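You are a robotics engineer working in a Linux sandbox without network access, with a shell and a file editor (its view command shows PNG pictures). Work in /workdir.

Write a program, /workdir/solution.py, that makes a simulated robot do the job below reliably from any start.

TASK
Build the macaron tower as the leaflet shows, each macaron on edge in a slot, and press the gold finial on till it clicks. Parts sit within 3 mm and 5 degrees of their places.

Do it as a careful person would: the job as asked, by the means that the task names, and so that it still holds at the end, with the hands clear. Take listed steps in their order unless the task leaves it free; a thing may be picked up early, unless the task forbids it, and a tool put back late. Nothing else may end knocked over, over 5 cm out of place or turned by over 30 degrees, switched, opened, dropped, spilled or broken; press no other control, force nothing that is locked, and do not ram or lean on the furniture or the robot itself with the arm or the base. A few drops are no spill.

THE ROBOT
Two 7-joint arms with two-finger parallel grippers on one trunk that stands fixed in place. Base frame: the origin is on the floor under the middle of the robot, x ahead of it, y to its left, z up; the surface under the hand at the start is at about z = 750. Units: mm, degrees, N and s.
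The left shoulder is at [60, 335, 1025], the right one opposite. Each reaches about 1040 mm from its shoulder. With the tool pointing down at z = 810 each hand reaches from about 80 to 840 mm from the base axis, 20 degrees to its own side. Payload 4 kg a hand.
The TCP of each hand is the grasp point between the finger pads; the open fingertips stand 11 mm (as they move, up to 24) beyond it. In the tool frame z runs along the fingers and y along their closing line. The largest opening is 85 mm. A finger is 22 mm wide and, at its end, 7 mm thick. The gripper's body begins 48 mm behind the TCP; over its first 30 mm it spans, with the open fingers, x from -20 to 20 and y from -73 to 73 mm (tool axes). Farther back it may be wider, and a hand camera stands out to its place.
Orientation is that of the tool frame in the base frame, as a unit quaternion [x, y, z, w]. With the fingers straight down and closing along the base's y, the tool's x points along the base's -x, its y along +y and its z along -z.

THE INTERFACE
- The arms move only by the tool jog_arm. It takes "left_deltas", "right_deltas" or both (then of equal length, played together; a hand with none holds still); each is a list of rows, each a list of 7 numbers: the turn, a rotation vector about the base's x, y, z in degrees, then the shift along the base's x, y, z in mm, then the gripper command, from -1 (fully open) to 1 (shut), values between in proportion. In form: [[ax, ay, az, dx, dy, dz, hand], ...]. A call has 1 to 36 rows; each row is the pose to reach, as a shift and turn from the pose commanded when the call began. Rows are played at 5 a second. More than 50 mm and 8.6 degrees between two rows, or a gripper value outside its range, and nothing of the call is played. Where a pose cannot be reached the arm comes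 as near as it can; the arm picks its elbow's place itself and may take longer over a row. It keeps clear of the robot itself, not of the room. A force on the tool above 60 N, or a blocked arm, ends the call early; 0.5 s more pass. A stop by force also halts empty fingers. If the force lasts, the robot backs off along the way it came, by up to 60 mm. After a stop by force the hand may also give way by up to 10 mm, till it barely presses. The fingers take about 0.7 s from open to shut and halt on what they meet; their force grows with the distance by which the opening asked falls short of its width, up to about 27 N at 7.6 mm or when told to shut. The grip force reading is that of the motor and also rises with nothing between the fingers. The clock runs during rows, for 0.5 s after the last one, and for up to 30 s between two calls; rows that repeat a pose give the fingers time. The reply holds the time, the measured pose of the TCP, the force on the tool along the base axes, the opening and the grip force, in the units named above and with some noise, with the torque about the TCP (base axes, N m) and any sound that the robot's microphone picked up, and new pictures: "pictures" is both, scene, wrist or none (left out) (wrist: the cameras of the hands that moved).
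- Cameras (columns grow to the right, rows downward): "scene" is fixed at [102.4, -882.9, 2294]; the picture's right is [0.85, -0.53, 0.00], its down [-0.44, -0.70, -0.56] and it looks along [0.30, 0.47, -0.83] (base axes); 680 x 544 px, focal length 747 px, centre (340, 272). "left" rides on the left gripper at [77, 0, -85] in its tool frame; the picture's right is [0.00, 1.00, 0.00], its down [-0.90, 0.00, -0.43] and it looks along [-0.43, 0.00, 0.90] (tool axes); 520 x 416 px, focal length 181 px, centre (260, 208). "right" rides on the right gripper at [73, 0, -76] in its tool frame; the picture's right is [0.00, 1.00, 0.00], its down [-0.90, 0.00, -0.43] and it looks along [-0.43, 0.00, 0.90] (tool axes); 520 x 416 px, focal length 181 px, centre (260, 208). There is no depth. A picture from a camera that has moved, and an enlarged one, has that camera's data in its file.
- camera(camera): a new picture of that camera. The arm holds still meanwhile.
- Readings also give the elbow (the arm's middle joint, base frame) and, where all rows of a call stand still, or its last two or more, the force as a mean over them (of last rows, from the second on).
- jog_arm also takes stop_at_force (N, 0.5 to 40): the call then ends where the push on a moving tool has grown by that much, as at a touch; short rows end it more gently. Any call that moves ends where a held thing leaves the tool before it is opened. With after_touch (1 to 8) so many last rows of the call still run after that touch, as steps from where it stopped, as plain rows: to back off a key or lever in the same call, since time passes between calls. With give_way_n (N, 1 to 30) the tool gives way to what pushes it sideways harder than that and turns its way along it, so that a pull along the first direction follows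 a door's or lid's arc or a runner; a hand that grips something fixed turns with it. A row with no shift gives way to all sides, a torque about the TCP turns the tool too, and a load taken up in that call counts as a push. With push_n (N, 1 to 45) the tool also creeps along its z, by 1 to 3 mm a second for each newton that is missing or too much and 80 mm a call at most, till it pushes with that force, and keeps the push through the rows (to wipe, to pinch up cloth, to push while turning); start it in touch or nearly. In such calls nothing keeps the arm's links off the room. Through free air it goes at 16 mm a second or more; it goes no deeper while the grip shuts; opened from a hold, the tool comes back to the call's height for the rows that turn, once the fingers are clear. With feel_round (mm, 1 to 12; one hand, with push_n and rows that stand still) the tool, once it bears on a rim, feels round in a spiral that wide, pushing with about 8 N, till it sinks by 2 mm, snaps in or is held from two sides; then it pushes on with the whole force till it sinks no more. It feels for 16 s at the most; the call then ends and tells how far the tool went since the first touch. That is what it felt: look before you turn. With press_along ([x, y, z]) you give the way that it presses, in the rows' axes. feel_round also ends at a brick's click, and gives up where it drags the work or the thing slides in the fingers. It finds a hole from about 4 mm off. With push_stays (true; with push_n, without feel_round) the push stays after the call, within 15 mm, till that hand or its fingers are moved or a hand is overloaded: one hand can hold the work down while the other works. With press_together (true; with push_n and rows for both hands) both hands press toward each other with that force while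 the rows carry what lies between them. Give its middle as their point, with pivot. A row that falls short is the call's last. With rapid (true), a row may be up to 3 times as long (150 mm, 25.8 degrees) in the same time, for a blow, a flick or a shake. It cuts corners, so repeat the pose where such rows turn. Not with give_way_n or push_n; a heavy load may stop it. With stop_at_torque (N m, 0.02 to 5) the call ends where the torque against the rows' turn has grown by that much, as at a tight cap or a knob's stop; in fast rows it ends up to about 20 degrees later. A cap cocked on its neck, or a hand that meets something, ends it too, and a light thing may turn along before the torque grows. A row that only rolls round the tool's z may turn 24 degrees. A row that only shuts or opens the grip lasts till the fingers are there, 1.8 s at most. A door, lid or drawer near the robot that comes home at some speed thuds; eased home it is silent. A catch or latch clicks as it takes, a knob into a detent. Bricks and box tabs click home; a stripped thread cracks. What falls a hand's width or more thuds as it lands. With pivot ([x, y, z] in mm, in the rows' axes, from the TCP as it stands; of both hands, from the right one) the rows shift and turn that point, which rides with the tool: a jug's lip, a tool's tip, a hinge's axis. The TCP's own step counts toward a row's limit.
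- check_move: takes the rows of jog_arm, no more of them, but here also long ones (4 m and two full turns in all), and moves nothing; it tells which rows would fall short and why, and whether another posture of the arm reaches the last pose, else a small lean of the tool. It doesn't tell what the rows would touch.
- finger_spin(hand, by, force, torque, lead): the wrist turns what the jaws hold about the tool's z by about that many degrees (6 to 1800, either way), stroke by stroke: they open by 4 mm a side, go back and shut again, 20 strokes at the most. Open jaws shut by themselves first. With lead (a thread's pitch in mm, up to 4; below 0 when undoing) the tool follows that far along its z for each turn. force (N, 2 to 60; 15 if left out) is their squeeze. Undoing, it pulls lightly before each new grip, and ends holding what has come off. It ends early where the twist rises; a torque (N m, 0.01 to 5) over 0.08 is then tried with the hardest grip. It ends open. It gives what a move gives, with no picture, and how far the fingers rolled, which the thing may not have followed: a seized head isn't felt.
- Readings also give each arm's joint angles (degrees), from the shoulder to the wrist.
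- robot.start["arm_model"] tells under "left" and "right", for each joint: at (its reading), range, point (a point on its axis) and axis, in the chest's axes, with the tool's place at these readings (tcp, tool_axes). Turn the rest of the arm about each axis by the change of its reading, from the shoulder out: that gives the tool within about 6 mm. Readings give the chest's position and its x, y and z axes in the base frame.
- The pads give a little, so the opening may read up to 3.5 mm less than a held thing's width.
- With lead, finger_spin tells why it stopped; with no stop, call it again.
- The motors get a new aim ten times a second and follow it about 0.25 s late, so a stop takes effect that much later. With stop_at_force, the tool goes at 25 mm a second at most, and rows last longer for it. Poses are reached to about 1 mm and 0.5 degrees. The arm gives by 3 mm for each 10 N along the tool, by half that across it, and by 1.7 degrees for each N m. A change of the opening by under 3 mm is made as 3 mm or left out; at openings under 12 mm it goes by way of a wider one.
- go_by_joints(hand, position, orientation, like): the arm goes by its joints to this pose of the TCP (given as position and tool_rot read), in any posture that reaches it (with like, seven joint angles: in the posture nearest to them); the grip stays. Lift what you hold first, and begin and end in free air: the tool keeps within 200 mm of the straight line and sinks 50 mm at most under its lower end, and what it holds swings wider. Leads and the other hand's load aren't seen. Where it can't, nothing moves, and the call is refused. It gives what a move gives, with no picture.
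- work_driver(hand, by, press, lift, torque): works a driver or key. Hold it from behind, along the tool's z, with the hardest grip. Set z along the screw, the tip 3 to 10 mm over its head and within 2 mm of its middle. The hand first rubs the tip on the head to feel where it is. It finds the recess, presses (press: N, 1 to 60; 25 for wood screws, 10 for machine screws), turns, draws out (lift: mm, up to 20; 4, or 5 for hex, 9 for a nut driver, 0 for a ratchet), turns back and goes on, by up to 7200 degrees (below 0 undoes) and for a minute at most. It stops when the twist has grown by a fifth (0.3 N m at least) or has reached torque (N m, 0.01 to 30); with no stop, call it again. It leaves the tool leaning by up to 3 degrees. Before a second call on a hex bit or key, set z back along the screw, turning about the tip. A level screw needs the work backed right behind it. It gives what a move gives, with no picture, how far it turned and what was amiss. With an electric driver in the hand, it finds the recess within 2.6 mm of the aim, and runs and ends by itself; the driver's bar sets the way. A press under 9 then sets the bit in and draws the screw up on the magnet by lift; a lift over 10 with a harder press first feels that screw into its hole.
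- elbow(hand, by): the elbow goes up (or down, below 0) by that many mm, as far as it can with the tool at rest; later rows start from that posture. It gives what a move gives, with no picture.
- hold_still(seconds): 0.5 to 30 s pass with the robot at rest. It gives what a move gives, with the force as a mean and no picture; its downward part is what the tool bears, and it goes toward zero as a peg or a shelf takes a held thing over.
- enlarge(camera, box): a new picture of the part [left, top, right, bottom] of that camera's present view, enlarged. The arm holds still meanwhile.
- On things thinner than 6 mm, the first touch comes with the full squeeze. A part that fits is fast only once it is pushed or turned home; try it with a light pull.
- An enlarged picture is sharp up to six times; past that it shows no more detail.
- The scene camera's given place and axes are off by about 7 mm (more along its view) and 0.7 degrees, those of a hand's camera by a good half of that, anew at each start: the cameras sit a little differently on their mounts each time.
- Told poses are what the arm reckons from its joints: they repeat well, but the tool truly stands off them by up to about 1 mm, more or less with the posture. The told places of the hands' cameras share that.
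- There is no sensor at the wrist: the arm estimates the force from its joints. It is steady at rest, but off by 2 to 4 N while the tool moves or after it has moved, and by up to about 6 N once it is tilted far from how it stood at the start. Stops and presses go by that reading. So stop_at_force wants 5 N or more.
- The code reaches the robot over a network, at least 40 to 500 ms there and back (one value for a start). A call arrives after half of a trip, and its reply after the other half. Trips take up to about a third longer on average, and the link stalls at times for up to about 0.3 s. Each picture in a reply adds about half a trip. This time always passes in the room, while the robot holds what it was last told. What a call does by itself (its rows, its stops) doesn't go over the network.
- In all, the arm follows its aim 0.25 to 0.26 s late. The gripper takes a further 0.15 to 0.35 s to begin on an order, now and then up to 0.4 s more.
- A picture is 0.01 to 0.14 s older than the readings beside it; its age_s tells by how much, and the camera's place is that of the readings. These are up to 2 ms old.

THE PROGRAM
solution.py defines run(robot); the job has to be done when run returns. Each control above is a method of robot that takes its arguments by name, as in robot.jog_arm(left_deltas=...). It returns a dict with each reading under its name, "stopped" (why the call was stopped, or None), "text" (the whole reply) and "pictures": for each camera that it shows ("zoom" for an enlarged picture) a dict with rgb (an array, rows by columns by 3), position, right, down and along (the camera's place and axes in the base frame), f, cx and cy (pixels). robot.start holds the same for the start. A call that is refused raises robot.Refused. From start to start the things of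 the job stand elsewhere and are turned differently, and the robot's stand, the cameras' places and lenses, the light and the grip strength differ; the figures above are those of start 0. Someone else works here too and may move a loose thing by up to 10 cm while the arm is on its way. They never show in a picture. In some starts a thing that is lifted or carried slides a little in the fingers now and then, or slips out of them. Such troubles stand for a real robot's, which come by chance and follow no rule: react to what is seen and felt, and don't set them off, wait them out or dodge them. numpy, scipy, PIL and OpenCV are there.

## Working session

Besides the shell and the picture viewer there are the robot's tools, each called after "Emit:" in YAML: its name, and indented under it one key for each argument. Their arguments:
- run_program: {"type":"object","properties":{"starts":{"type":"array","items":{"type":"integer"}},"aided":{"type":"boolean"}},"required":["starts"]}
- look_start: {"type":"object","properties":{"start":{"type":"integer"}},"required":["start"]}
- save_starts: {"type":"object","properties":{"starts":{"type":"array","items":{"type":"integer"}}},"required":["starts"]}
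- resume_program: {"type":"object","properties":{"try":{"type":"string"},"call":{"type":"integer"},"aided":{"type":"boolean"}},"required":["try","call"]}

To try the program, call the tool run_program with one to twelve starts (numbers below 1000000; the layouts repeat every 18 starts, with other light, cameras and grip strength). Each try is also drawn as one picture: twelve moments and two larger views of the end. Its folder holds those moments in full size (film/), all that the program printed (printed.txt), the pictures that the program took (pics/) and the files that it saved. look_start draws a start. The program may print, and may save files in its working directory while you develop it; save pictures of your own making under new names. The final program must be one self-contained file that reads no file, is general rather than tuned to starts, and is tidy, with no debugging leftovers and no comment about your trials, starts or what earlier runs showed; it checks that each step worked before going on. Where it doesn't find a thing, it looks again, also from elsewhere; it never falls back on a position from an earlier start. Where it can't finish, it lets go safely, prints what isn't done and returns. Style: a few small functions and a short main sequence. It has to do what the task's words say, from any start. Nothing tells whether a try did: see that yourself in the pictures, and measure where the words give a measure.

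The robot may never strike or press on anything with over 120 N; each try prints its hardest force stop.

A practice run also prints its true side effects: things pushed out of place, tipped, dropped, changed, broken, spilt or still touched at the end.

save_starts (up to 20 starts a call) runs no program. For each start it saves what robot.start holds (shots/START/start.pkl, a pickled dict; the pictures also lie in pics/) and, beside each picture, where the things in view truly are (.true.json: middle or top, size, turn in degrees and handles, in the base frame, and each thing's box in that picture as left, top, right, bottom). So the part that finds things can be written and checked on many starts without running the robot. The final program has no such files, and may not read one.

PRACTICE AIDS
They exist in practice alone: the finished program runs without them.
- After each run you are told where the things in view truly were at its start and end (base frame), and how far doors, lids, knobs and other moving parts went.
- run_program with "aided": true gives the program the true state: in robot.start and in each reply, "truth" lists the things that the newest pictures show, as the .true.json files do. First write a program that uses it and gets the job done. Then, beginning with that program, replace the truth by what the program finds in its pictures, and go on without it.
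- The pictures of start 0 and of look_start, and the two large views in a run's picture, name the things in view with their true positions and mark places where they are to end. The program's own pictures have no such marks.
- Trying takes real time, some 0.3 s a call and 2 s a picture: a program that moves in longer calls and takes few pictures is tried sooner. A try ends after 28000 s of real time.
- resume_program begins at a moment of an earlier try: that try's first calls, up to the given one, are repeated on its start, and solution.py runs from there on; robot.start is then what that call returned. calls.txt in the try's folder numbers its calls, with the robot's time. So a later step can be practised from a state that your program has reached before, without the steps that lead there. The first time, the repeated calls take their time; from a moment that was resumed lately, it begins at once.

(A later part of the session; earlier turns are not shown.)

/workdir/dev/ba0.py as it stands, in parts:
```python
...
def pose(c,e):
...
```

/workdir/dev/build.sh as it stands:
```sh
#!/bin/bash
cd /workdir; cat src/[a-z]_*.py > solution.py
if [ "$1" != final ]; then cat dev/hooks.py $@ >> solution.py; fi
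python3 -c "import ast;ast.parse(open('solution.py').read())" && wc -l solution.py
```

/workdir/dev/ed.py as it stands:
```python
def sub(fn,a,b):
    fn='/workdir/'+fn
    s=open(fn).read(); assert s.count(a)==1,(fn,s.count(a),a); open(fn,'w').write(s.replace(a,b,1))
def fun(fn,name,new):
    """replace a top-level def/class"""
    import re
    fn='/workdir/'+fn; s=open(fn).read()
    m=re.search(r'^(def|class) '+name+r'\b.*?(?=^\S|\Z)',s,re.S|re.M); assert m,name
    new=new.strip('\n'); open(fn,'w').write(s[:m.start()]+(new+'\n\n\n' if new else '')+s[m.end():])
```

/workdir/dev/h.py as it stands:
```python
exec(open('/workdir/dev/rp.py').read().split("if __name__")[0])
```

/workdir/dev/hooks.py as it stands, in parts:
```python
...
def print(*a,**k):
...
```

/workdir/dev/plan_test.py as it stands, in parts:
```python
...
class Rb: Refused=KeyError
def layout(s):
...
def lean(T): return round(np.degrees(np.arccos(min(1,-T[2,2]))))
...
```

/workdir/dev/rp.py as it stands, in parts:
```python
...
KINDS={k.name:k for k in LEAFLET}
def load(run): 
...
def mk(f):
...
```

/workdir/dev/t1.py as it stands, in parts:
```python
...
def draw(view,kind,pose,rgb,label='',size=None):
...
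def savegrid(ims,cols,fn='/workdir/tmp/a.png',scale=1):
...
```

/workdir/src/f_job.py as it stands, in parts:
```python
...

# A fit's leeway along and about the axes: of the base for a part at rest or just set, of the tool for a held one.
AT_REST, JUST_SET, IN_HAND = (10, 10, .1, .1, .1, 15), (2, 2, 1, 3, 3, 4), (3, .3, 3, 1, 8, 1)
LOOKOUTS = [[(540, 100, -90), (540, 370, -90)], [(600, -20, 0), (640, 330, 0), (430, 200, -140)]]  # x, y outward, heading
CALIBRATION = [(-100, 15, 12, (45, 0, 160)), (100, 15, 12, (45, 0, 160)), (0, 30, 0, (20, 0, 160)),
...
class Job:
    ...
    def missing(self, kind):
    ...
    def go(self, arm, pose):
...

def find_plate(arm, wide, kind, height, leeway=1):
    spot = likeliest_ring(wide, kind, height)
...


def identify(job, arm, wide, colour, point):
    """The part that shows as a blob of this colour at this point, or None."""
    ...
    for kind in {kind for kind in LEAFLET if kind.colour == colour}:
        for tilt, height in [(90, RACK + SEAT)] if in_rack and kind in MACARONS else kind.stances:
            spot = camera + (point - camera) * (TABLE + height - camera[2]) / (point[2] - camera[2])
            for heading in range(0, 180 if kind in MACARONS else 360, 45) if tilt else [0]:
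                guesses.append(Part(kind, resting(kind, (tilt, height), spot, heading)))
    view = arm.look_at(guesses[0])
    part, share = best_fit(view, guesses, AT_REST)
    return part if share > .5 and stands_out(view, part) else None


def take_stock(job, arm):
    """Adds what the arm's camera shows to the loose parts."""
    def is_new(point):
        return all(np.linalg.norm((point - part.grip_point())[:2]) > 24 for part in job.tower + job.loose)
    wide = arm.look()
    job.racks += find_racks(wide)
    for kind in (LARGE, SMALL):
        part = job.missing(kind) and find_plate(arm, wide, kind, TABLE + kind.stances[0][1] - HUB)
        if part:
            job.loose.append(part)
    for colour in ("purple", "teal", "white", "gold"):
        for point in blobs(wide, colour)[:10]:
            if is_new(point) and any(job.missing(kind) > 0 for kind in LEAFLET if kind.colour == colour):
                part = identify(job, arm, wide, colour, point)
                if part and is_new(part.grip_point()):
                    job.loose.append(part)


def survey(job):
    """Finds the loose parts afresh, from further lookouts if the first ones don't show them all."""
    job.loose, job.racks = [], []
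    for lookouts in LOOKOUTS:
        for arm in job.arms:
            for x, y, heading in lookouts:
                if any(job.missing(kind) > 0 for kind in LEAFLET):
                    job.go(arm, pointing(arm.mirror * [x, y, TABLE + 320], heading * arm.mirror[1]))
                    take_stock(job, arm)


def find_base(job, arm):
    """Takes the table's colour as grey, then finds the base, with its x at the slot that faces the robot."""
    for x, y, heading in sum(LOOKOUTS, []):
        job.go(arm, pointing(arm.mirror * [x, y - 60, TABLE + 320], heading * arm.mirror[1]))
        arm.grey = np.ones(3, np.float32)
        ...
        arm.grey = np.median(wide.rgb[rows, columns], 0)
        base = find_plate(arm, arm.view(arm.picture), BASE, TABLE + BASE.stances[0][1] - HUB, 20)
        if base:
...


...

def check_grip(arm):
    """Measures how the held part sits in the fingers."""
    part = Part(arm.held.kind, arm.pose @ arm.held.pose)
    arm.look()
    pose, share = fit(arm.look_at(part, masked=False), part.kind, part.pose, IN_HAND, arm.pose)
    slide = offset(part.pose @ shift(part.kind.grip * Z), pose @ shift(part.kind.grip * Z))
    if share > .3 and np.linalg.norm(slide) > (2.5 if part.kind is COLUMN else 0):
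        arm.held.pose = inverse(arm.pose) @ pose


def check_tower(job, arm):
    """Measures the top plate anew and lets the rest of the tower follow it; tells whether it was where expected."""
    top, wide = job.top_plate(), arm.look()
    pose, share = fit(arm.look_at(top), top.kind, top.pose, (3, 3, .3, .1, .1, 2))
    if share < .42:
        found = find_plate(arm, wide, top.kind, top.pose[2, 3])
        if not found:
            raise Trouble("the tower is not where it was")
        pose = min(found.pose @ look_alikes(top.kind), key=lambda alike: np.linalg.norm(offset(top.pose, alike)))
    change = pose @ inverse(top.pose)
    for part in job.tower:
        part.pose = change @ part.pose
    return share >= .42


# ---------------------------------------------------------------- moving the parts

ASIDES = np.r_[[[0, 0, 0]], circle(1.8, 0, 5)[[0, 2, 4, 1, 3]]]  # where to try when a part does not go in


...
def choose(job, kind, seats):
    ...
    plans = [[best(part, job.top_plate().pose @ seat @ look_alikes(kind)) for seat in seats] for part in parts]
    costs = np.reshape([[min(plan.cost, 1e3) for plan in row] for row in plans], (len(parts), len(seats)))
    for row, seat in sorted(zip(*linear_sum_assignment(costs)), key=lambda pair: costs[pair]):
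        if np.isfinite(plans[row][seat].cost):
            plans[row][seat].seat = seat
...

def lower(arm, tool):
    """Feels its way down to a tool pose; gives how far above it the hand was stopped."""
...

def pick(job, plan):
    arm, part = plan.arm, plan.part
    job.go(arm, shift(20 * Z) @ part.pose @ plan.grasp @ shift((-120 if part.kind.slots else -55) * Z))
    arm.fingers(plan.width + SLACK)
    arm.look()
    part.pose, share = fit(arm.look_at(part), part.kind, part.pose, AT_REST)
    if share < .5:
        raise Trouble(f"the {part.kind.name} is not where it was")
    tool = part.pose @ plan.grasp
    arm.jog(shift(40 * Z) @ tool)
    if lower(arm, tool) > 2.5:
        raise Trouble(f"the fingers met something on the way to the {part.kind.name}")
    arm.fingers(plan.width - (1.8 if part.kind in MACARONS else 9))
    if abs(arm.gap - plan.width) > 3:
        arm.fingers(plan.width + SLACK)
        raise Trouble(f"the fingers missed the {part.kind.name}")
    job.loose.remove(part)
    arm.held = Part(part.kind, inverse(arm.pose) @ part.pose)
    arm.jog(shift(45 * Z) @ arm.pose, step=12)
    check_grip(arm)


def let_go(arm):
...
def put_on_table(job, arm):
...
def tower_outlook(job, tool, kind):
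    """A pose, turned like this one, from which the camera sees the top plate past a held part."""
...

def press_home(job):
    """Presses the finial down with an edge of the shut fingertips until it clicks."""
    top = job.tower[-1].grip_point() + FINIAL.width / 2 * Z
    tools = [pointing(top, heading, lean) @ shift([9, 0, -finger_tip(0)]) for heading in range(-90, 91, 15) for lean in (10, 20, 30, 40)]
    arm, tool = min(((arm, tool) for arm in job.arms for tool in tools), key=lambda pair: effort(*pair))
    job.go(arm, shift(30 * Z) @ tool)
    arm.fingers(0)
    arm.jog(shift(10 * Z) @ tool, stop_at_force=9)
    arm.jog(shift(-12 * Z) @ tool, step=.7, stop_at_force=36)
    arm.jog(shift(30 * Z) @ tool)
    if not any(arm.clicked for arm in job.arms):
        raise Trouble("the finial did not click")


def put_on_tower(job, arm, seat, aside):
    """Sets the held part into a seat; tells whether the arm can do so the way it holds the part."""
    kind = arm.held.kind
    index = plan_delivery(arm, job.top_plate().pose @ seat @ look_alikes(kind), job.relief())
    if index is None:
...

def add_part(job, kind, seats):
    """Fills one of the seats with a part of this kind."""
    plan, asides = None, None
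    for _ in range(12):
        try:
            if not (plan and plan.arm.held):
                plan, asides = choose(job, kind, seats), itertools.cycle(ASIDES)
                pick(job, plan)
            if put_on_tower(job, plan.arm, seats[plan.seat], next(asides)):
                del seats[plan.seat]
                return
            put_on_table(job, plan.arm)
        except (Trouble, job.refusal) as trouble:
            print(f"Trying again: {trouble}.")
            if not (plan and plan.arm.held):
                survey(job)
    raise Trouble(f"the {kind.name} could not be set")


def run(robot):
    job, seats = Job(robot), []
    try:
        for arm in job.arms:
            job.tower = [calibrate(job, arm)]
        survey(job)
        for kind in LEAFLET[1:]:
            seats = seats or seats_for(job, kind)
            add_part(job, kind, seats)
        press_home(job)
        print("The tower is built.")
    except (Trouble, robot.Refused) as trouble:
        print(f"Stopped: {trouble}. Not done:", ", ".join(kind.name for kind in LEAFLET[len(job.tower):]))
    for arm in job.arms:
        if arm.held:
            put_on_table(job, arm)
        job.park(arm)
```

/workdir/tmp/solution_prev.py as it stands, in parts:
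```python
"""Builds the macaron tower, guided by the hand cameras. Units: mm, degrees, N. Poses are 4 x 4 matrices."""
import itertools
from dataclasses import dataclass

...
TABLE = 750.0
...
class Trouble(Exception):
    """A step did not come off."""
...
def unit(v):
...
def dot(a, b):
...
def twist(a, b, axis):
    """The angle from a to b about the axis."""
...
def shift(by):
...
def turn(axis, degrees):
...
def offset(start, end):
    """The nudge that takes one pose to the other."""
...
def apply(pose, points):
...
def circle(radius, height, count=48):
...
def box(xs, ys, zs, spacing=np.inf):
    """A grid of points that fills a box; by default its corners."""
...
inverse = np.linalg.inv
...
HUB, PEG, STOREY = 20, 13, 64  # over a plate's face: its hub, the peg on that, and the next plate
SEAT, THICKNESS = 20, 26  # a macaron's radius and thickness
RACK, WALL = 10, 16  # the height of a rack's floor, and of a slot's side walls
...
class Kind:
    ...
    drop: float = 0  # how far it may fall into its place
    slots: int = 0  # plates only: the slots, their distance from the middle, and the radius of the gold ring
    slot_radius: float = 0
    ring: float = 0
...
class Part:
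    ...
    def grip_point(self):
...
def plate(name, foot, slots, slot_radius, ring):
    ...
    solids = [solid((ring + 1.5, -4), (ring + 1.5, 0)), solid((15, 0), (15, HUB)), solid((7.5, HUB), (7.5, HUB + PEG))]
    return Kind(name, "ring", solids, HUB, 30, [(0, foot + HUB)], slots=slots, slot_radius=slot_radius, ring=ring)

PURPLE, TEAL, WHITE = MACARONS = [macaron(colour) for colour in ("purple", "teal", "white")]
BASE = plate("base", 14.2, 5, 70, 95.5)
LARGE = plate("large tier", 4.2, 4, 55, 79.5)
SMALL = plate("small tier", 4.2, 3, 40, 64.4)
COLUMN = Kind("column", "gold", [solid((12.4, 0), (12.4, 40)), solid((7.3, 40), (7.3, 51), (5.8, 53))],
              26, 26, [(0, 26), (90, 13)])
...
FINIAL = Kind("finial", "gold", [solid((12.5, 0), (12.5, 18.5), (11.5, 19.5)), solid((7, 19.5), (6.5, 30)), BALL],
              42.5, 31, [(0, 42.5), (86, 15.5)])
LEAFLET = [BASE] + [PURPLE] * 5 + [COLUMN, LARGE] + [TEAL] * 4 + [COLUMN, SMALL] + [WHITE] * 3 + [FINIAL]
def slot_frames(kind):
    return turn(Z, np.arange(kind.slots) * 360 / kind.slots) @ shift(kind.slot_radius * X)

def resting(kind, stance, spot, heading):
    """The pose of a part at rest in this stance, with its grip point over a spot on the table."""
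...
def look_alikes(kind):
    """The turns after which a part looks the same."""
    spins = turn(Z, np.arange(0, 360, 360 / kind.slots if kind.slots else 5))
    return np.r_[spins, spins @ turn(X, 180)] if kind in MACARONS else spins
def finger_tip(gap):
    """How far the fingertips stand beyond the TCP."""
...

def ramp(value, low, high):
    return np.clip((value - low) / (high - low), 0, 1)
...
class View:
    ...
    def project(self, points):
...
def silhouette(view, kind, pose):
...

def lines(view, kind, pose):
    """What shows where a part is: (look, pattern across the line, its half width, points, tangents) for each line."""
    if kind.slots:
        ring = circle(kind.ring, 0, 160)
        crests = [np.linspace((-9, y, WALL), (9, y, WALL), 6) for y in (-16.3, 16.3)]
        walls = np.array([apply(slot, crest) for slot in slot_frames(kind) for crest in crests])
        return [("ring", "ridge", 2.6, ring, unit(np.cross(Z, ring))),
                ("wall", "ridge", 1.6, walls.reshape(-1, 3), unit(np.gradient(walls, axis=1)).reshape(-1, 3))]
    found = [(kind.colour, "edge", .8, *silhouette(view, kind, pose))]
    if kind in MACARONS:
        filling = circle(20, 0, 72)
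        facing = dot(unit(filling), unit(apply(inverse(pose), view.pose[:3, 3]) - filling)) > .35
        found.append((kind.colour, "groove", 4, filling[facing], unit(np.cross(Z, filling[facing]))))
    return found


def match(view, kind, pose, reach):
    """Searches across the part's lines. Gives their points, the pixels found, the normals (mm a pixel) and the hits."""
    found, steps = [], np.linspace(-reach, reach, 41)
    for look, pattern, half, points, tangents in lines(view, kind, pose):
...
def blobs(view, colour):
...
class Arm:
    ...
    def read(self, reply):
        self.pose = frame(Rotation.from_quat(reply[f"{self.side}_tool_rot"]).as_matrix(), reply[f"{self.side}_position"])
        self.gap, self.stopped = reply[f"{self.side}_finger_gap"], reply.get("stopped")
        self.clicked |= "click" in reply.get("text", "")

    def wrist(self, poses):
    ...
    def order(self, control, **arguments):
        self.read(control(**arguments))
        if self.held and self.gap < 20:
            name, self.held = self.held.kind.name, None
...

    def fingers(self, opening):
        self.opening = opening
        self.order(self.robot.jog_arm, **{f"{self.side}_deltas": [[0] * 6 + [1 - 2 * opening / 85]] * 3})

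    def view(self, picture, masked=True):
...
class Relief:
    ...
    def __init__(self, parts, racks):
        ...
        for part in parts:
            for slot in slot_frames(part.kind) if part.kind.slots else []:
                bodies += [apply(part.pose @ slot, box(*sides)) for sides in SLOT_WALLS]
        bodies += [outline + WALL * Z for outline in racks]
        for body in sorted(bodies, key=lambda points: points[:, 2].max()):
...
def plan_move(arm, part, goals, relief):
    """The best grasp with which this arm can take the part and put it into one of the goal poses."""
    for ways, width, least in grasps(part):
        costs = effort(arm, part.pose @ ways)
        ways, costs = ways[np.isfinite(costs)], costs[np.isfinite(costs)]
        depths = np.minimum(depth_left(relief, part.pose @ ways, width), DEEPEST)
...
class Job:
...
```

View /workdir/tmp/a.png

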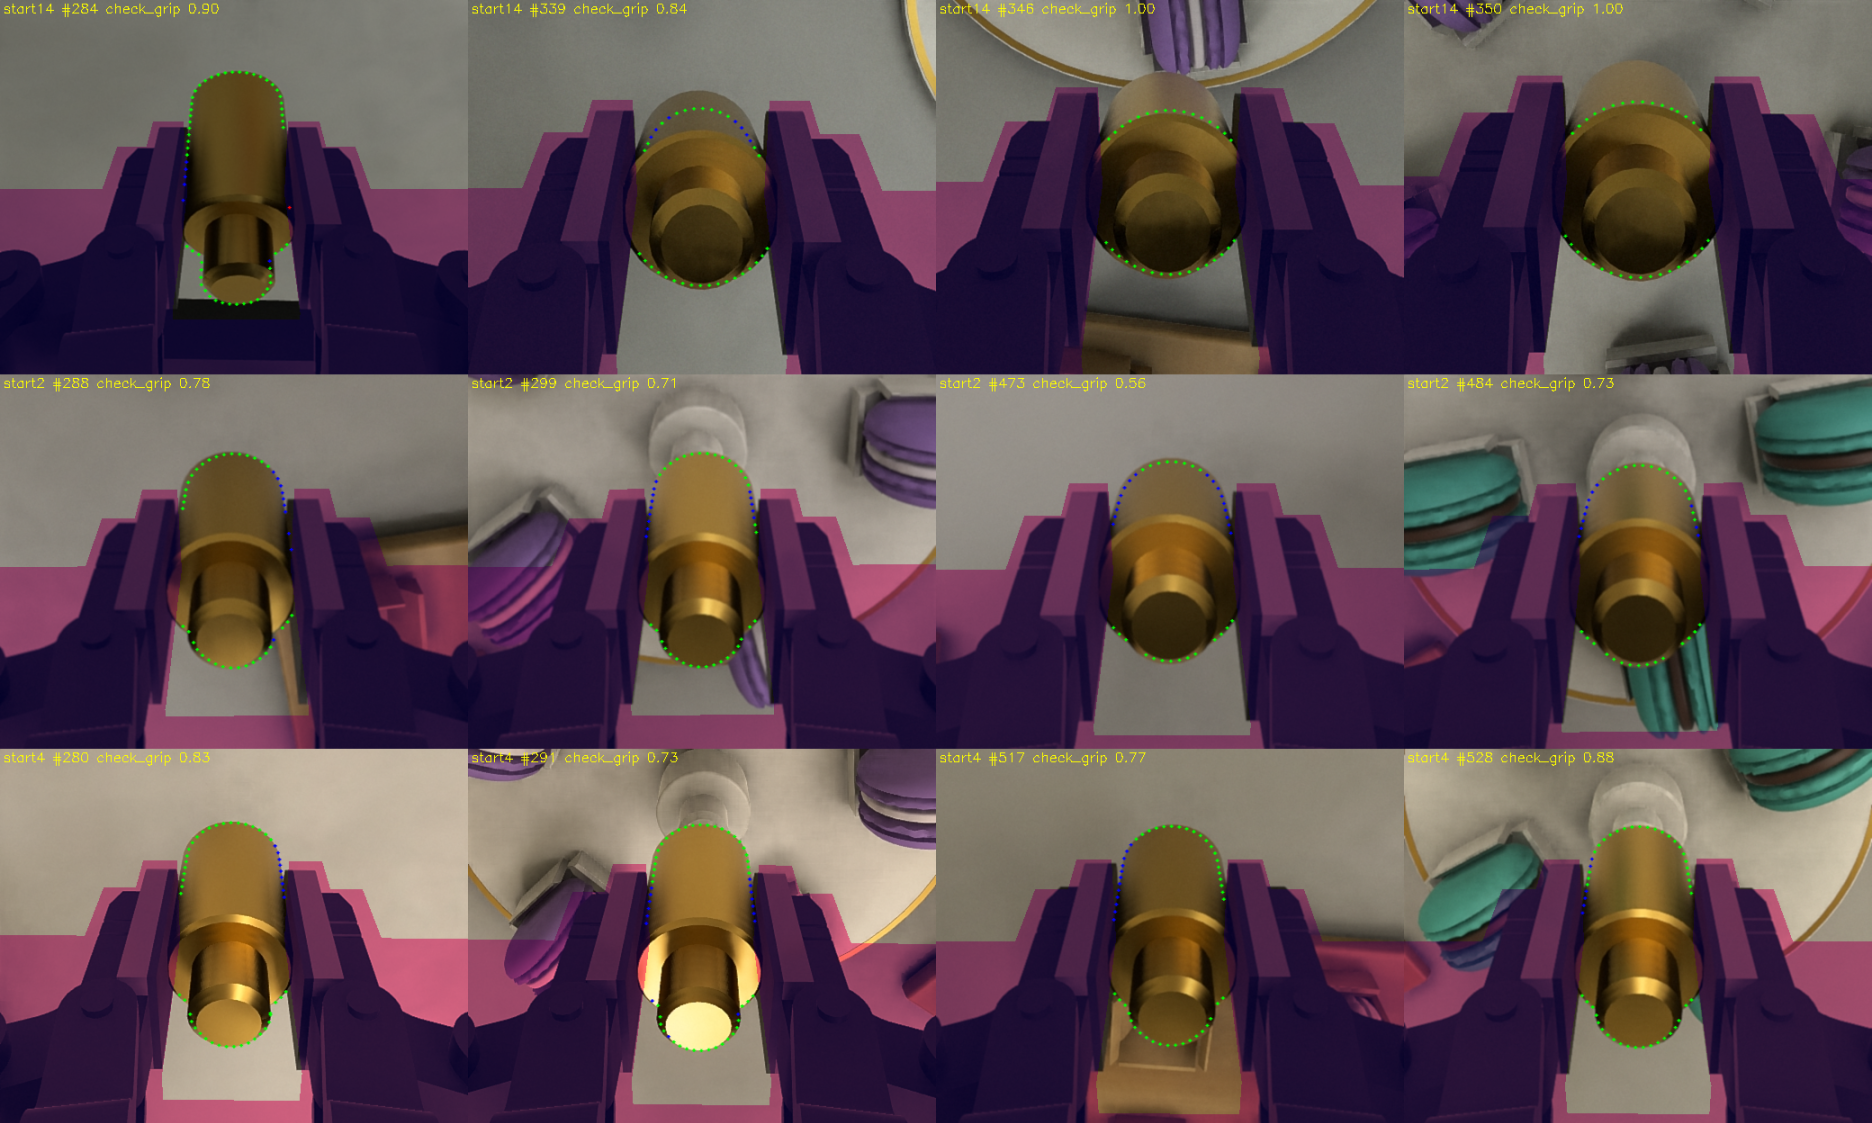

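```bash
cd /workdir && cat > dev/plan_all.py <<'E'
exec(open('/workdir/dev/plan_test.py').read().split("if __name__")[0])
KN={'tower base':BASE,'large tier':LARGE,'small tier':SMALL,'tower column':COLUMN,'tower finial':FINIAL,'purple macaron':PURPLE,'teal macaron':TEAL,'white macaron':WHITE}
def mkjob(s):
    r=Rb(); r.start=pickle.load(open(f'/workdir/shots/{s}/start.pkl','rb')); job=Job(r)
    for t in layout(s):
        k=KN.get(t['name']); c=np.array(t['centre'],float)
        if k is BASE: job.tower=[Part(BASE,min(resting(BASE,BASE.stances[0],c,t['yaw']-90)@look_alikes(BASE),key=lambda p:p[0,0]))]
        elif k in MACARONS:
            job.loose.append(Part(k,resting(k,(90,30),c,t['yaw']+90))); job.racks.append(apply(shift(c*[1,1,0]+760*Z)@turn(Z,t['yaw']),box((-38,38),(-32,32),(0,0))))
        elif k: job.loose.append(Part(k,resting(k,k.stances[0],c,t['yaw']-90)))
    return job
def depth(p): return finger_tip(p.width)-(inverse(p.grasp)@np.r_[0,0,p.part.kind.grip,1])[2]
if __name__=='__main__':
  for s in range(18):
    job=mkjob(s); seats=[]; out=[]
    for kind in LEAFLET[1:]:
        seats=seats or seats_for(job,kind)
        if kind in MACARONS or kind is FINIAL:
            job.tower.append(Part(kind,job.top_plate().pose@seats.pop())); job.loose=[p for p in job.loose if p.kind is not kind]; continue
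        try:
            p=choose(job,kind,seats); goals=job.top_plate().pose@seats[0]@look_alikes(kind); job.loose.remove(p.part)
            p.arm.held=Part(kind,inverse(p.grasp)); p.arm.gap=p.width; i=plan_delivery(p.arm,goals,job.relief()); p.arm.held=None
            T=p.part.pose@p.grasp
            out.append(f"{kind.name[:3]} {p.arm.side[0]} {p.cost:.1f} l{lean(T)*np.sign(T[2,0]):.0f} d{depth(p):.1f}{' VIA' if i is None else ''}")
        except Trouble: out.append(f'{kind.name[:3]} NONE')
        job.tower.append(Part(kind,job.top_plate().pose@seats.pop()))
    print(s,' | '.join(out))
E
python3 dev/plan_all.py
```

```text
0 col r 0.2 l-0 d10.0 | lar l 0.2 l10 d10.0 | col l 0.4 l-15 d10.0 | sma r 1.2 l15 d3.5
1 col l 0.2 l-5 d10.0 | lar l 0.6 l25 d10.0 | col r 0.2 l-10 d10.0 | sma r 1.0 l10 d4.5
2 col l 0.3 l5 d10.0 | lar l 0.4 l20 d10.0 | col l 0.6 l15 d10.0 | sma NONE
3 col r 0.1 l-5 d10.0 | lar l 0.7 l25 d10.0 | col r 0.2 l5 d10.0 | sma r 2.5 l15 d3.5
4 col r 0.1 l-0 d10.0 | lar l 0.6 l20 d10.0 | col l 0.1 l5 d10.0 | sma r 1.3 l20 d3.6
5 col r 0.1 l10 d10.0 | lar l 0.2 l15 d10.0 | col r 0.3 l10 d10.0 | sma r 1.2 l15 d3.6
6 col l 0.2 l5 d10.0 | lar l 0.2 l10 d10.0 | col r 0.5 l-25 d10.0 | sma r 1.2 l15 d3.5
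7 col r 0.1 l5 d10.0 | lar l 0.3 l15 d10.0 | col l 0.3 l5 d10.0 | sma NONE
8 col r 0.3 l15 d10.0 | lar l 0.3 l10 d10.0 | col l 0.5 l-20 d10.0 | sma NONE
9 col l 0.1 l5 d10.0 | lar l 0.6 l25 d10.0 | col r 0.2 l-10 d10.0 | sma r 1.2 l15 d3.6
10 col l 0.2 l10 d10.0 | lar l 0.4 l20 d10.0 | col r 0.5 l20 d10.0 | sma NONE
11 col r 0.3 l15 d10.0 | lar l 0.5 l20 d10.0 | col l 0.3 l15 d10.0 | sma NONE
12 col l 0.1 l10 d10.0 | lar l 0.6 l20 d9.8 | col r 0.2 l10 d10.0 | sma NONE
13 col l 0.2 l15 d10.0 | lar l 0.2 l15 d10.0 | col l 0.6 l20 d10.0 | sma r 2.0 l20 d3.6
14 col l 0.3 l-15 d10.0 | lar l 0.2 l15 d10.0 | col r 0.5 l20 d10.0 | sma NONE
15 col r 0.1 l5 d10.0 | lar l 0.2 l10 d10.0 | col l 0.1 l5 d10.0 | sma r 1.9 l20 d3.6
16 col l 0.2 l-15 d10.0 | lar l 0.4 l20 d10.0 | col r 0.4 l15 d10.0 | sma r 1.3 l15 d3.5
17 col r 0.1 l-5 d10.0 | lar l 0.2 l10 d10.0 | col l 0.2 l10 d10.0 | sma r 1.2 l15 d3.5
```

```bash
cd /workdir && cp -r src tmp/src_v15 && cat > tmp/e.py <<'E'
exec(open('/workdir/dev/ed.py').read())
A,B,C,D,P,J=['src/'+n+'.py' for n in 'a_geometry b_parts c_seeing d_arm e_plan f_job'.split()]
sub(A,'from dataclasses import dataclass','from dataclasses import dataclass, replace')
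sub(A,'import itertools\n','')
sub(B,'''    slots: int = 0  # plates only: the slots, their distance from the middle, and the radius of the gold ring
''','''    slots: tuple = ()  # plates only: what each slot holds, their distance from the middle, and the gold ring's radius
''')
sub(B,'''"ring", solids, HUB, 30, [(0, foot + HUB)], slots=slots, slot_radius''','''"ring", solids, HUB + PEG, 15, [(0, foot + HUB + PEG)], slots=(None,) * slots, slot_radius''')
sub(B,'np.arange(kind.slots) * 360 / kind.slots)','np.linspace(0, 360, len(kind.slots), endpoint=False))')
sub(B,'np.arange(0, 360, 360 / kind.slots if kind.slots else 5))','np.linspace(0, 360, len(kind.slots) or 72, endpoint=False))')
fun(C,'lines','''
def lines(view, kind, pose):
    """What shows where a part is: (look, pattern across the line, its half width, points, tangents) for each line."""
    if kind.slots:
        ring = circle(kind.ring, 0, 160)
        found = [("ring", "ridge", 2.6, ring, unit(np.cross(Z, ring)))]
        crests = np.vstack([np.linspace((-9, y, WALL), (9, y, WALL), 6) for y in (-16.3, 16.3)])
        filling = np.array([(-7, 0, 38.7), (0, 0, 40), (7, 0, 38.7)])
        for slot, held in zip(slot_frames(kind), kind.slots):
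            *sign, points = (held.colour, "groove", 4, filling) if held else ("wall", "ridge", 1.6, crests)
            found.append((*sign, apply(slot, points), np.tile(slot[:3, 0], (len(points), 1))))
        return found
    found = [(kind.colour, "edge", .8, *silhouette(view, kind, pose))]
    if kind in MACARONS:
        filling = circle(20, 0, 72)
        facing = dot(unit(filling), unit(apply(inverse(pose), view.pose[:3, 3]) - filling)) > .35
        found.append((kind.colour, "groove", 4, filling[facing], unit(np.cross(Z, filling[facing]))))
    return found
''')
s=open(C).read().rstrip('\n')+'''


def locate(view, guesses, leeway=AT_REST):
    """The best fit of a part at rest; or, where that is poor, of one that lies aslant or on top of something."""
    part, share = best_fit(view, guesses, leeway)
    if share < .6:
        tumbled, better = best_fit(view, guesses, TUMBLED)
        if better > max(share + .15, .6) and TABLE + 8 < tumbled.grip_point()[2] < TABLE + 220:
            return tumbled, better
    return part, share


'''
s=s.replace('''def ramp(''','''# A fit's leeway along and about the axes: of the tool for a held part, else of the robot's base.
AT_REST, TUMBLED = (10, 10, .1, .1, .1, 15), (10, 10, 15, 20, 20, 20)
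JUST_SET, IN_HAND = (2, 2, 1, 3, 3, 4), (3, .3, 3, 1, 8, 1)


def ramp(''',1)
open(C,'w').write(s)

sub(D,'''        self.gap, self.stopped = reply[f"{self.side}_finger_gap"], reply.get("stopped")
        self.clicked |= "click" in reply.get("text", "")
''','''        self.gap, self.squeeze = reply[f"{self.side}_finger_gap"], reply[f"{self.side}_grip_force"]
        self.stopped = reply.get("stopped") or ""
        self.clicked |= any(sound in str(reply.get("heard")) for sound in ("click", "snap"))
''')
sub(D,'if self.held and self.gap < 20:','if self.held and (self.squeeze < 1 or "left the tool" in self.stopped):')
sub(D,'''    def fingers(self, opening):
        self.opening = opening
        self.order(self.robot.jog_arm, **{f"{self.side}_deltas": [[0] * 6 + [1 - 2 * opening / 85]] * 3})
''','''    def stay(self, rows, **options):
        self.order(self.robot.jog_arm, **{f"{self.side}_deltas": [[0] * 6 + [1 - 2 * self.opening / 85]] * rows}, **options)

    def fingers(self, opening):
        self.opening = opening
        self.stay(3)

    def grip(self, kind, width):
        """Shuts on a part, on a macaron only till it just holds; tells whether the part is between the fingers."""
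        for short in (1.8, 4.8) if kind in MACARONS else (9,):
            self.fingers(width - short)
            if self.squeeze > 1.2 or self.gap > self.opening + 1:
                return abs(self.gap - width) < 4
        return False
''')
sub(P,'outline + WALL * Z','outline + (WALL + 2) * Z')
sub(P,'for slot in slot_frames(part.kind) if part.kind.slots else []:','for slot in slot_frames(part.kind):')
fun(P,'grasps','''
def seen_end_on(kind, ways):
    """Whether, at these tool poses in its frame, the camera looks too nearly along a gold part to tell its tilt."""
    return (kind.colour == "gold") & (abs(ways[..., 2, :3] @ unit(np.array([-77, 0, 100]))) > .9)


def grasps(part):
    """Ways to take a part, the better sort first: tool poses in its frame, fingertips at its grip point, and the width."""
    kind, spins = part.kind, turn(Z, np.arange(0, 360, 5))
    sorts = [(np.r_[spins @ turn(X, 90), spins @ turn(X, -90)], THICKNESS)] if kind in MACARONS else []
    for turns, width in sorts + [((spins[::2, None] @ turn(Y, np.arange(0, 360, 5))).reshape(-1, 4, 4), kind.width)]:
        rise = (part.pose @ turns)[:, 2]
        usable = (abs(rise[:, 1]) < abs(rise[:, 1]).min() + .06) & (abs(rise[:, 1]) < .6) & (rise[:, 2] < -.45)
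        yield shift(kind.grip * Z) @ turns[usable] @ shift(-finger_tip(width) * Z), width
''')
sub(P,'''    for ways, width, least in grasps(part):
        costs = effort(arm, part.pose @ ways)
''','''    least = -2 if part.kind in MACARONS else 3.5
    for rank, (ways, width) in enumerate(grasps(part)):
        costs = effort(arm, part.pose @ ways) + rank + 2 * seen_end_on(part.kind, ways)
''')
E
python3 tmp/e.py && python3 - <<'E'
import re
s=open('/workdir/src/f_job.py').read()
s=s.replace('''# A fit's leeway along and about the axes: of the base for a part at rest or just set, of the tool for a held one.
AT_REST, JUST_SET, IN_HAND = (10, 10, .1, .1, .1, 15), (2, 2, 1, 3, 3, 4), (3, .3, 3, 1, 8, 1)
''','')
open('/workdir/src/f_job.py','w').write(s)
E
cat > tmp/e.py <<'E'
exec(open('/workdir/dev/ed.py').read())
J='src/f_job.py'
fun(J,'find_plate','''
def find_plate(arm, wide, kind, height, leeway=1, headings=None):
    spot = likeliest_ring(wide, kind, height)
    guesses = [Part(kind, shift(spot) @ turn(Z, heading)) for heading in headings or range(0, 360 // len(kind.slots), 10)]
    part, share = locate(arm.look_at(guesses[0]), guesses, (10, 10, leeway, .1, .1, 15))
    return part if share > .55 else None
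''')
sub(J,'''        for tilt, height in [(90, RACK + SEAT)] if in_rack and kind in MACARONS else kind.stances:
            spot = camera + (point - camera) * (TABLE + height - camera[2]) / (point[2] - camera[2])
            for heading in range(0, 180 if kind in MACARONS else 360, 45) if tilt else [0]:
                guesses.append(Part(kind, resting(kind, (tilt, height), spot, heading)))
    view = arm.look_at(guesses[0])
    part, share = best_fit(view, guesses, AT_REST)
''','''        for tilt, height in kind.stances:
            height += RACK * in_rack * (kind in MACARONS)
            spot = camera + (point - camera) * (TABLE + height - camera[2]) / (point[2] - camera[2])
            for heading in range(0, 180 if kind in MACARONS else 360, 45) if tilt else [0]:
                guesses.append(Part(kind, resting(kind, (tilt, height), spot, heading)))
    view = arm.look_at(guesses[0])
    part, share = locate(view, guesses)
''')
fun(J,'take_stock','''
def take_stock(job, arm):
    """Adds what the arm's camera shows to the loose parts."""
    def known():
        return np.array([part.grip_point() for part in job.tower + job.loose])
    wide = arm.look()
    job.racks += find_racks(wide)
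    for kind in (LARGE, SMALL):
        part = job.missing(kind) and find_plate(arm, wide, kind, TABLE + kind.stances[0][1] - kind.grip)
        if part:
            job.loose.append(part)
    for colour in ("purple", "teal", "white", "gold"):
        for point in blobs(wide, colour)[:10]:
            apart = np.linalg.norm(wide.project(known()) - wide.project(point), axis=1) * wide.depth(known()) / wide.focal
            if apart.min() > 20 and any(job.missing(kind) for kind in LEAFLET if kind.colour == colour):
                part = identify(job, arm, wide, colour, point)
                if part and job.missing(part.kind) and np.linalg.norm(known() - part.grip_point(), axis=1).min() > 22:
                    job.loose.append(part)
''')
fun(J,'survey','''
def survey(job):
    """Finds the tower and the loose parts afresh, from further lookouts if the first ones don't show them all."""
    job.loose, job.racks = [], []
    middle = job.top_plate().pose[:3, 3]
    arm = job.arms[int(middle[1] < 0)]
    job.go(arm, pointing([*middle[:2], middle[2] + 220], 0))
    check_tower(job, arm)
    for lookouts in LOOKOUTS:
        for arm in job.arms:
            for x, y, heading in lookouts:
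                if lookouts is LOOKOUTS[0] or any(job.missing(kind) for kind in LEAFLET):
                    job.go(arm, pointing(arm.mirror * [x, y, TABLE + 320], heading * arm.mirror[1]))
                    take_stock(job, arm)
''')
sub(J,'TABLE + BASE.stances[0][1] - HUB, 20)','TABLE + BASE.stances[0][1] - BASE.grip, 20)')
fun(J,'check_grip','''
def check_grip(arm):
    """Measures how the held part sits in the fingers."""
    kind, pose = arm.held.kind, arm.pose @ arm.held.pose
    if not seen_end_on(kind, inverse(arm.held.pose)):
        arm.look()
        found, share = fit(arm.look_at(Part(kind, pose), masked=False), kind, pose, IN_HAND, arm.pose)
        slide = offset(pose @ shift(kind.grip * Z), found @ shift(kind.grip * Z))
        if share > .4 and np.linalg.norm(slide) > (3 if kind is COLUMN else 0):
            arm.held.pose = inverse(arm.pose) @ found
''')
fun(J,'check_tower','''
def check_tower(job, arm):
    """Measures the top plate anew and lets the rest of the tower follow it; tells whether it was where expected."""
    top, wide = job.top_plate(), arm.look()
    seats = (top.pose @ slot_frames(top.kind) @ shift(SEAT * Z))[:, :3, 3]
    laden = replace(top.kind, slots=[next((part.kind for part in job.tower if np.linalg.norm(part.pose[:3, 3] - seat) < 9), None)
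                                     for seat in seats])
    pose, share = fit(arm.look_at(top), laden, top.pose, (3, 3, .3, .1, .1, 2))
    if share < .42:
        heading = twist(X, top.pose[:3, 0], Z)
        found = find_plate(arm, wide, laden, top.pose[2, 3], headings=[heading + by for by in range(-32, 33, 8)])
        if not found:
            raise Trouble("the tower is not where it was")
        pose = found.pose
    moved, slid = pose @ inverse(top.pose), shift((pose - top.pose)[:3, 3])
    for level, part in enumerate(job.tower):
        part.pose = (moved if share < .42 or level >= job.tower.index(top) else slid) @ part.pose
    return share >= .42
''')
sub(J,'''    costs = np.reshape([[min(plan.cost, 1e3) for plan in row] for row in plans], (len(parts), len(seats)))
''','''    costs = np.reshape([[min(plan.cost, 1e3) for plan in row] for row in plans], (len(parts), len(seats)))
    costs[[np.linalg.norm((part.pose - job.tower[0].pose)[:2, 3]) < BASE.ring for part in parts]] -= 1e4  # in the way
''')
fun(J,'pick','''
def pick(job, plan):
    arm, kind = plan.arm, plan.part.kind
    job.go(arm, shift(20 * Z) @ plan.part.pose @ plan.grasp @ shift((-110 if kind.slots else -55) * Z))
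    arm.fingers(plan.width + SLACK)
    arm.look()
    part, share = locate(arm.look_at(plan.part), [plan.part])
    if share < .5:
        raise Trouble(f"the {kind.name} is not where it was")
    tool = part.pose @ plan.grasp
    arm.jog(shift(40 * Z) @ tool)
    if lower(arm, tool) > 2.5:
        raise Trouble(f"the fingers met something on the way to the {kind.name}")
    if not arm.grip(kind, plan.width):
        arm.fingers(plan.width + SLACK)
        raise Trouble(f"the fingers missed the {kind.name}")
    job.loose.remove(plan.part)
    arm.held = Part(kind, inverse(arm.pose) @ part.pose)
    arm.jog(shift(45 * Z) @ arm.pose, step=12)
    check_grip(arm)
''')
fun(J,'press_home','''
def press_home(job):
    """Presses the finial down with the shut fingertips until it clicks."""
    top = job.tower[-1].grip_point() + FINIAL.width / 2 * Z
    tools = [pointing(top, heading, lean) @ shift([min(lean, 9), 0, -finger_tip(0)])
             for heading in range(-90, 91, 15) for lean in (0, 10, 20, 30, 40)]
    arm, tool = min(((arm, tool) for arm in job.arms for tool in tools), key=lambda pair: effort(*pair))
    job.go(arm, shift(35 * Z) @ tool)
    arm.fingers(0)
    if abs(lower(arm, shift(-8 * Z) @ tool) - 9) > 6:
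        raise Trouble("the finial is not where it was")
    for force in (18, 26, 34, 42):
        if not any(arm.clicked for arm in job.arms):
            arm.stay(8, push_n=force, press_along=[0, 0, -1])
    arm.jog(shift(45 * Z) @ arm.pose)
    if not any(arm.clicked for arm in job.arms):
        raise Trouble("the finial did not click")
''')
fun(J,'put_on_tower','''
def check_placed(job, arm, kind, seat):
    """Makes sure that a part sits in its seat, and adds it to the tower."""
    goal = job.top_plate().pose @ seat
    arm.look()
    pose, share = fit(arm.look_at(Part(kind, goal)), kind, goal, JUST_SET)
    if share < .4 or np.linalg.norm((pose - goal)[:3, 3]) > 5 or dot(pose[:3, 2], goal[:3, 2]) < np.cos(np.radians(6)):
        raise Trouble(f"the {kind.name} is not in its place")
    job.tower.append(Part(kind, goal @ turn(Z, twist(goal[:3, 0], pose[:3, 0], Z) if kind.slots else 0)))


def put_on_tower(job, arm, seat):
    """Sets the held part into a seat; tells whether the arm could do so the way it holds the part."""
    kind = arm.held.kind
    index = plan_delivery(arm, job.top_plate().pose @ seat @ look_alikes(kind), job.relief())
    if index is None:
        return False
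    def tool():
        return job.top_plate().pose @ seat @ look_alikes(kind)[index] @ inverse(arm.held.pose)
    job.go(arm, tower_outlook(job, tool(), kind))
    if not check_tower(job, arm):
        return put_on_tower(job, arm, seat)
    check_grip(arm)
    arm.jog(arm.within_reach(shift((50 if kind in MACARONS else 28) * Z) @ tool()))
    for aside in ASIDES:
        arm.jog(shift(28 * Z) @ tool())
        check_grip(arm)
        spare = np.clip(1.5 - job.relief().headroom(tool(), arm.gap), 1, kind.drop + 2) if kind.drop else -.5
        if lower(arm, shift(aside + spare * Z) @ tool()) < (8 if kind is FINIAL else 3):
            outlook = tower_outlook(job, arm.pose, PURPLE)
            let_go(arm)
            arm.jog(arm.within_reach(shift(30 * Z) @ outlook))
            check_placed(job, arm, kind, seat)
            return True
        arm.jog(shift(20 * Z) @ arm.pose)
    return False
''')
sub(J,'circle(1.8, 0, 5)[[0, 2, 4, 1, 3]]]','circle(2, 0, 4)]')
fun(J,'add_part','''
def add_part(job, kind, seats):
    """Fills one of the seats with a part of this kind, if need be by way of the table and a new grip."""
    for _ in range(3):
        plan = choose(job, kind, seats)
        pick(job, plan)
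        if put_on_tower(job, plan.arm, seats[plan.seat]):
            del seats[plan.seat]
            return
        put_on_table(job, plan.arm)
    raise Trouble(f"the {kind.name} does not go in")


def empty_hands(job):
    for arm in job.arms:
        if arm.held:
            put_on_table(job, arm)


def persist(job, step, *arguments):
    """Does a step. After a mishap it puts down what it holds, looks at everything again and starts the step over."""
    for attempt in range(7):
        try:
            if attempt and step in (add_part, press_home):
                empty_hands(job)
                survey(job)
            return step(job, *arguments)
        except (Trouble, job.refusal) as trouble:
            print(f"Trying again: {trouble}.")
            reason = trouble
    raise Trouble(reason)
''')
fun(J,'run','''
def run(robot):
    job, seats = Job(robot), []
    try:
        for arm in job.arms:
            job.tower = [persist(job, calibrate, arm)]
        persist(job, survey)
        for kind in LEAFLET[1:]:
            seats = seats or seats_for(job, kind)
            persist(job, add_part, kind, seats)
        persist(job, press_home)
        print("The tower is built.")
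    except Trouble as trouble:
        left = [f"set the {kind.name}" for kind in LEAFLET[len(job.tower):]] + ["press the finial home"]
        print(f"Stopped: {trouble}. Not done: {', '.join(left)}.")
    try:
        persist(job, empty_hands)
        for arm in job.arms:
            persist(job, Job.park, arm)
    except Trouble as trouble:
        print(f"The hands are not clear: {trouble}.")
''')
E
python3 tmp/e.py && python3 dev/plan_all.py
```

```text
0 col r 0.2 l-0 d10.0 | lar l 0.2 l10 d10.0 | col l 0.4 l-15 d10.0 | sma r 0.2 l10 d10.0
1 col l 0.2 l-5 d10.0 | lar l 0.7 l20 d8.4 | col r 0.2 l-10 d10.0 | sma r 0.1 l10 d10.0
2 col l 0.3 l5 d10.0 | lar l 0.6 l20 d8.4 | col l 0.6 l10 d10.0 | sma r 0.9 l25 d7.8
3 col r 0.1 l-5 d10.0 | lar l 1.0 l25 d7.8 | col r 0.2 l5 d10.0 | sma r 0.1 l5 d10.0
4 col r 0.1 l-0 d10.0 | lar l 0.8 l20 d8.4 | col l 0.1 l5 d10.0 | sma r 0.4 l10 d10.0
5 col r 0.1 l10 d10.0 | lar l 0.4 l15 d9.2 | col r 0.3 l10 d10.0 | sma r 0.2 l10 d10.0
6 col l 0.2 l5 d10.0 | lar l 0.2 l10 d10.0 | col r 0.5 l-25 d10.0 | sma r 0.4 l15 d9.2
7 col r 0.1 l5 d10.0 | lar l 0.4 l15 d9.2 | col l 0.3 l5 d10.0 | sma r 0.5 l15 d9.2
8 col l 0.4 l-20 d10.0 | lar l 0.3 l10 d10.0 | col r 0.7 l-25 d10.0 | sma r 1.1 l30 d7.1
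9 col l 0.1 l5 d10.0 | lar l 0.9 l25 d7.8 | col r 0.2 l-10 d10.0 | sma r 0.2 l10 d10.0
10 col l 0.2 l10 d10.0 | lar l 0.6 l20 d8.4 | col r 0.8 l-30 d10.0 | sma r 0.8 l25 d7.8
11 col r 0.3 l10 d10.0 | lar l 0.7 l20 d8.4 | col l 0.8 l-30 d10.0 | sma r 0.8 l25 d7.8
12 col l 0.1 l10 d10.0 | lar l 0.8 l20 d8.4 | col r 0.2 l10 d10.0 | sma r 0.8 l20 d8.4
13 col l 0.2 l10 d10.0 | lar l 0.3 l15 d9.2 | col r 0.8 l-30 d10.0 | sma r 0.8 l25 d7.8
14 col l 0.3 l-15 d10.0 | lar l 0.3 l10 d10.0 | col r 1.1 l-35 d10.0 | sma r 1.0 l25 d7.8
15 col r 0.1 l5 d10.0 | lar l 0.2 l10 d10.0 | col l 0.1 l5 d10.0 | sma r 0.5 l15 d9.2
16 col l 0.2 l-15 d10.0 | lar l 0.4 l15 d9.2 | col r 0.5 l10 d10.0 | sma r 0.5 l15 d9.2
17 col r 0.1 l-5 d10.0 | lar l 0.2 l10 d10.0 | col l 0.2 l10 d10.0 | sma r 0.2 l10 d10.0
```

```bash
cd /workdir && cat > tmp/v.py <<'E'
exec(open('/workdir/dev/h.py').read())
import time
n=0; ims=[]
for run in sorted(glob.glob('/workdir/runs/011_*'))+['/workdir/runs/015_start%d'%i for i in (2,4,8,14)]:
    run=run.split('/')[-1]
    for f in load(run):
        if f['who']=='see' and f['share']<.6 and not KINDS[f['kind']].slots:
            k0=KINDS[f['kind']]; v,rgb=mk(f); spot=f['guess'][:3,3]
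            G=[Part(k,resting(k,st,spot,h)) for k in {k for k in LEAFLET if k.colour==k0.colour} for st in k.stances for h in (range(0,180 if k in MACARONS else 360,45) if st[0] else [0])]
            t=time.time(); p,s=locate(v,G); n+=1
            if s>.5:
                ok=stands_out(v,p); print(run,f['n'],f['kind'],round(f['share'],2),'->',p.kind.name,round(s,2),ok,p.grip_point(),p.pose[2,2].round(2),round(time.time()-t,1))
                if ok: ims.append(draw(v,p.kind,p.pose,rgb,run+str(f['n'])))
print(n)
if ims: savegrid(ims[:8],4,scale=.7)
E
python3 tmp/v.py
```

```text
011_start3 97 column 0.6 -> column 0.65 True [508.05 100.81 776.  ] 1.0 0.3
011_start3 128 white macaron 0.51 -> white macaron 0.53 False [ 867.77 -189.03  763.  ] 1.0 0.1
011_start4 87 white macaron 0.59 -> white macaron 0.78 True [659.48 226.66 787.85] 0.1 0.1
011_start5 152 column 0.36 -> column 0.71 True [ 626.89 -395.01  774.05] 0.97 0.5
011_start6 135 white macaron 0.52 -> white macaron 0.54 False [963.73  61.43 763.  ] 1.0 0.1
015_start2 88 white macaron 0.56 -> white macaron 0.86 False [ 585.56 -136.84  788.05] -0.05 0.1
015_start2 496 white macaron 0.53 -> white macaron 0.83 False [ 585.82 -137.71  786.97] -0.06 0.1
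015_start2 528 white macaron 0.55 -> white macaron 0.84 False [ 585.99 -137.8   786.3 ] -0.05 0.1
015_start2 561 white macaron 0.56 -> white macaron 0.56 False [ 587.75 -143.26  770.  ] 0.0 0.1
015_start2 595 white macaron 0.53 -> white macaron 0.85 False [ 585.79 -137.59  786.98] -0.06 0.1
015_start2 628 white macaron 0.53 -> white macaron 0.84 False [ 585.46 -137.19  787.64] -0.05 0.1
015_start2 661 white macaron 0.54 -> white macaron 0.85 False [ 585.68 -137.56  786.6 ] -0.05 0.1
015_start2 695 white macaron 0.53 -> white macaron 0.53 False [ 587.04 -143.8   770.  ] -0.0 0.1
015_start2 729 white macaron 0.55 -> white macaron 0.81 False [ 585.76 -137.75  787.22] -0.06 0.1
015_start2 761 white macaron 0.51 -> white macaron 0.85 False [ 585.81 -137.61  786.36] -0.06 0.1
015_start2 765 white macaron 0.51 -> white macaron 0.51 False [858.51 -54.4  770.  ] -0.0 0.1
015_start2 793 white macaron 0.52 -> white macaron 0.87 False [ 585.83 -137.76  786.6 ] -0.05 0.1
015_start2 798 white macaron 0.41 -> white macaron 0.6 False [846.27 -81.02 778.24] 0.45 0.1
015_start2 826 white macaron 0.53 -> white macaron 0.53 False [ 587.31 -143.82  770.  ] -0.0 0.2
015_start2 860 white macaron 0.58 -> white macaron 0.58 False [ 586.76 -144.01  770.  ] -0.0 0.2
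015_start4 317 teal macaron 0.49 -> teal macaron 0.7 False [668.69 288.89 779.14] 0.37 0.2
015_start4 338 white macaron 0.6 -> white macaron 0.71 True [ 567.72 -161.41  785.51] -0.07 0.2
015_start8 535 white macaron 0.51 -> white macaron 0.51 False [900.51 -23.72 770.  ] -0.0 0.1
015_start8 582 white macaron 0.5 -> white macaron 0.5 False [905.04 -26.42 770.  ] -0.0 0.1
015_start8 601 white macaron 0.5 -> white macaron 0.5 False [875.1  -55.77 770.  ] -0.0 0.1
015_start8 627 white macaron 0.54 -> white macaron 0.54 False [907.44 -30.5  770.  ] 0.0 0.1
015_start8 651 white macaron 0.52 -> white macaron 0.52 False [907.81 -31.16 770.  ] 0.0 0.1
015_start8 719 white macaron 0.51 -> white macaron 0.51 False [906.93 -29.69 770.  ] 0.0 0.2
015_start8 741 white macaron 0.41 -> white macaron 0.61 False [868.   -54.13 774.76] 0.49 0.2
015_start8 743 white macaron 0.51 -> white macaron 0.51 False [905.26 -26.9  770.  ] 0.0 0.2
612
```

```bash
cd /workdir && dev/build.sh
```

```text
1054 solution.py
```

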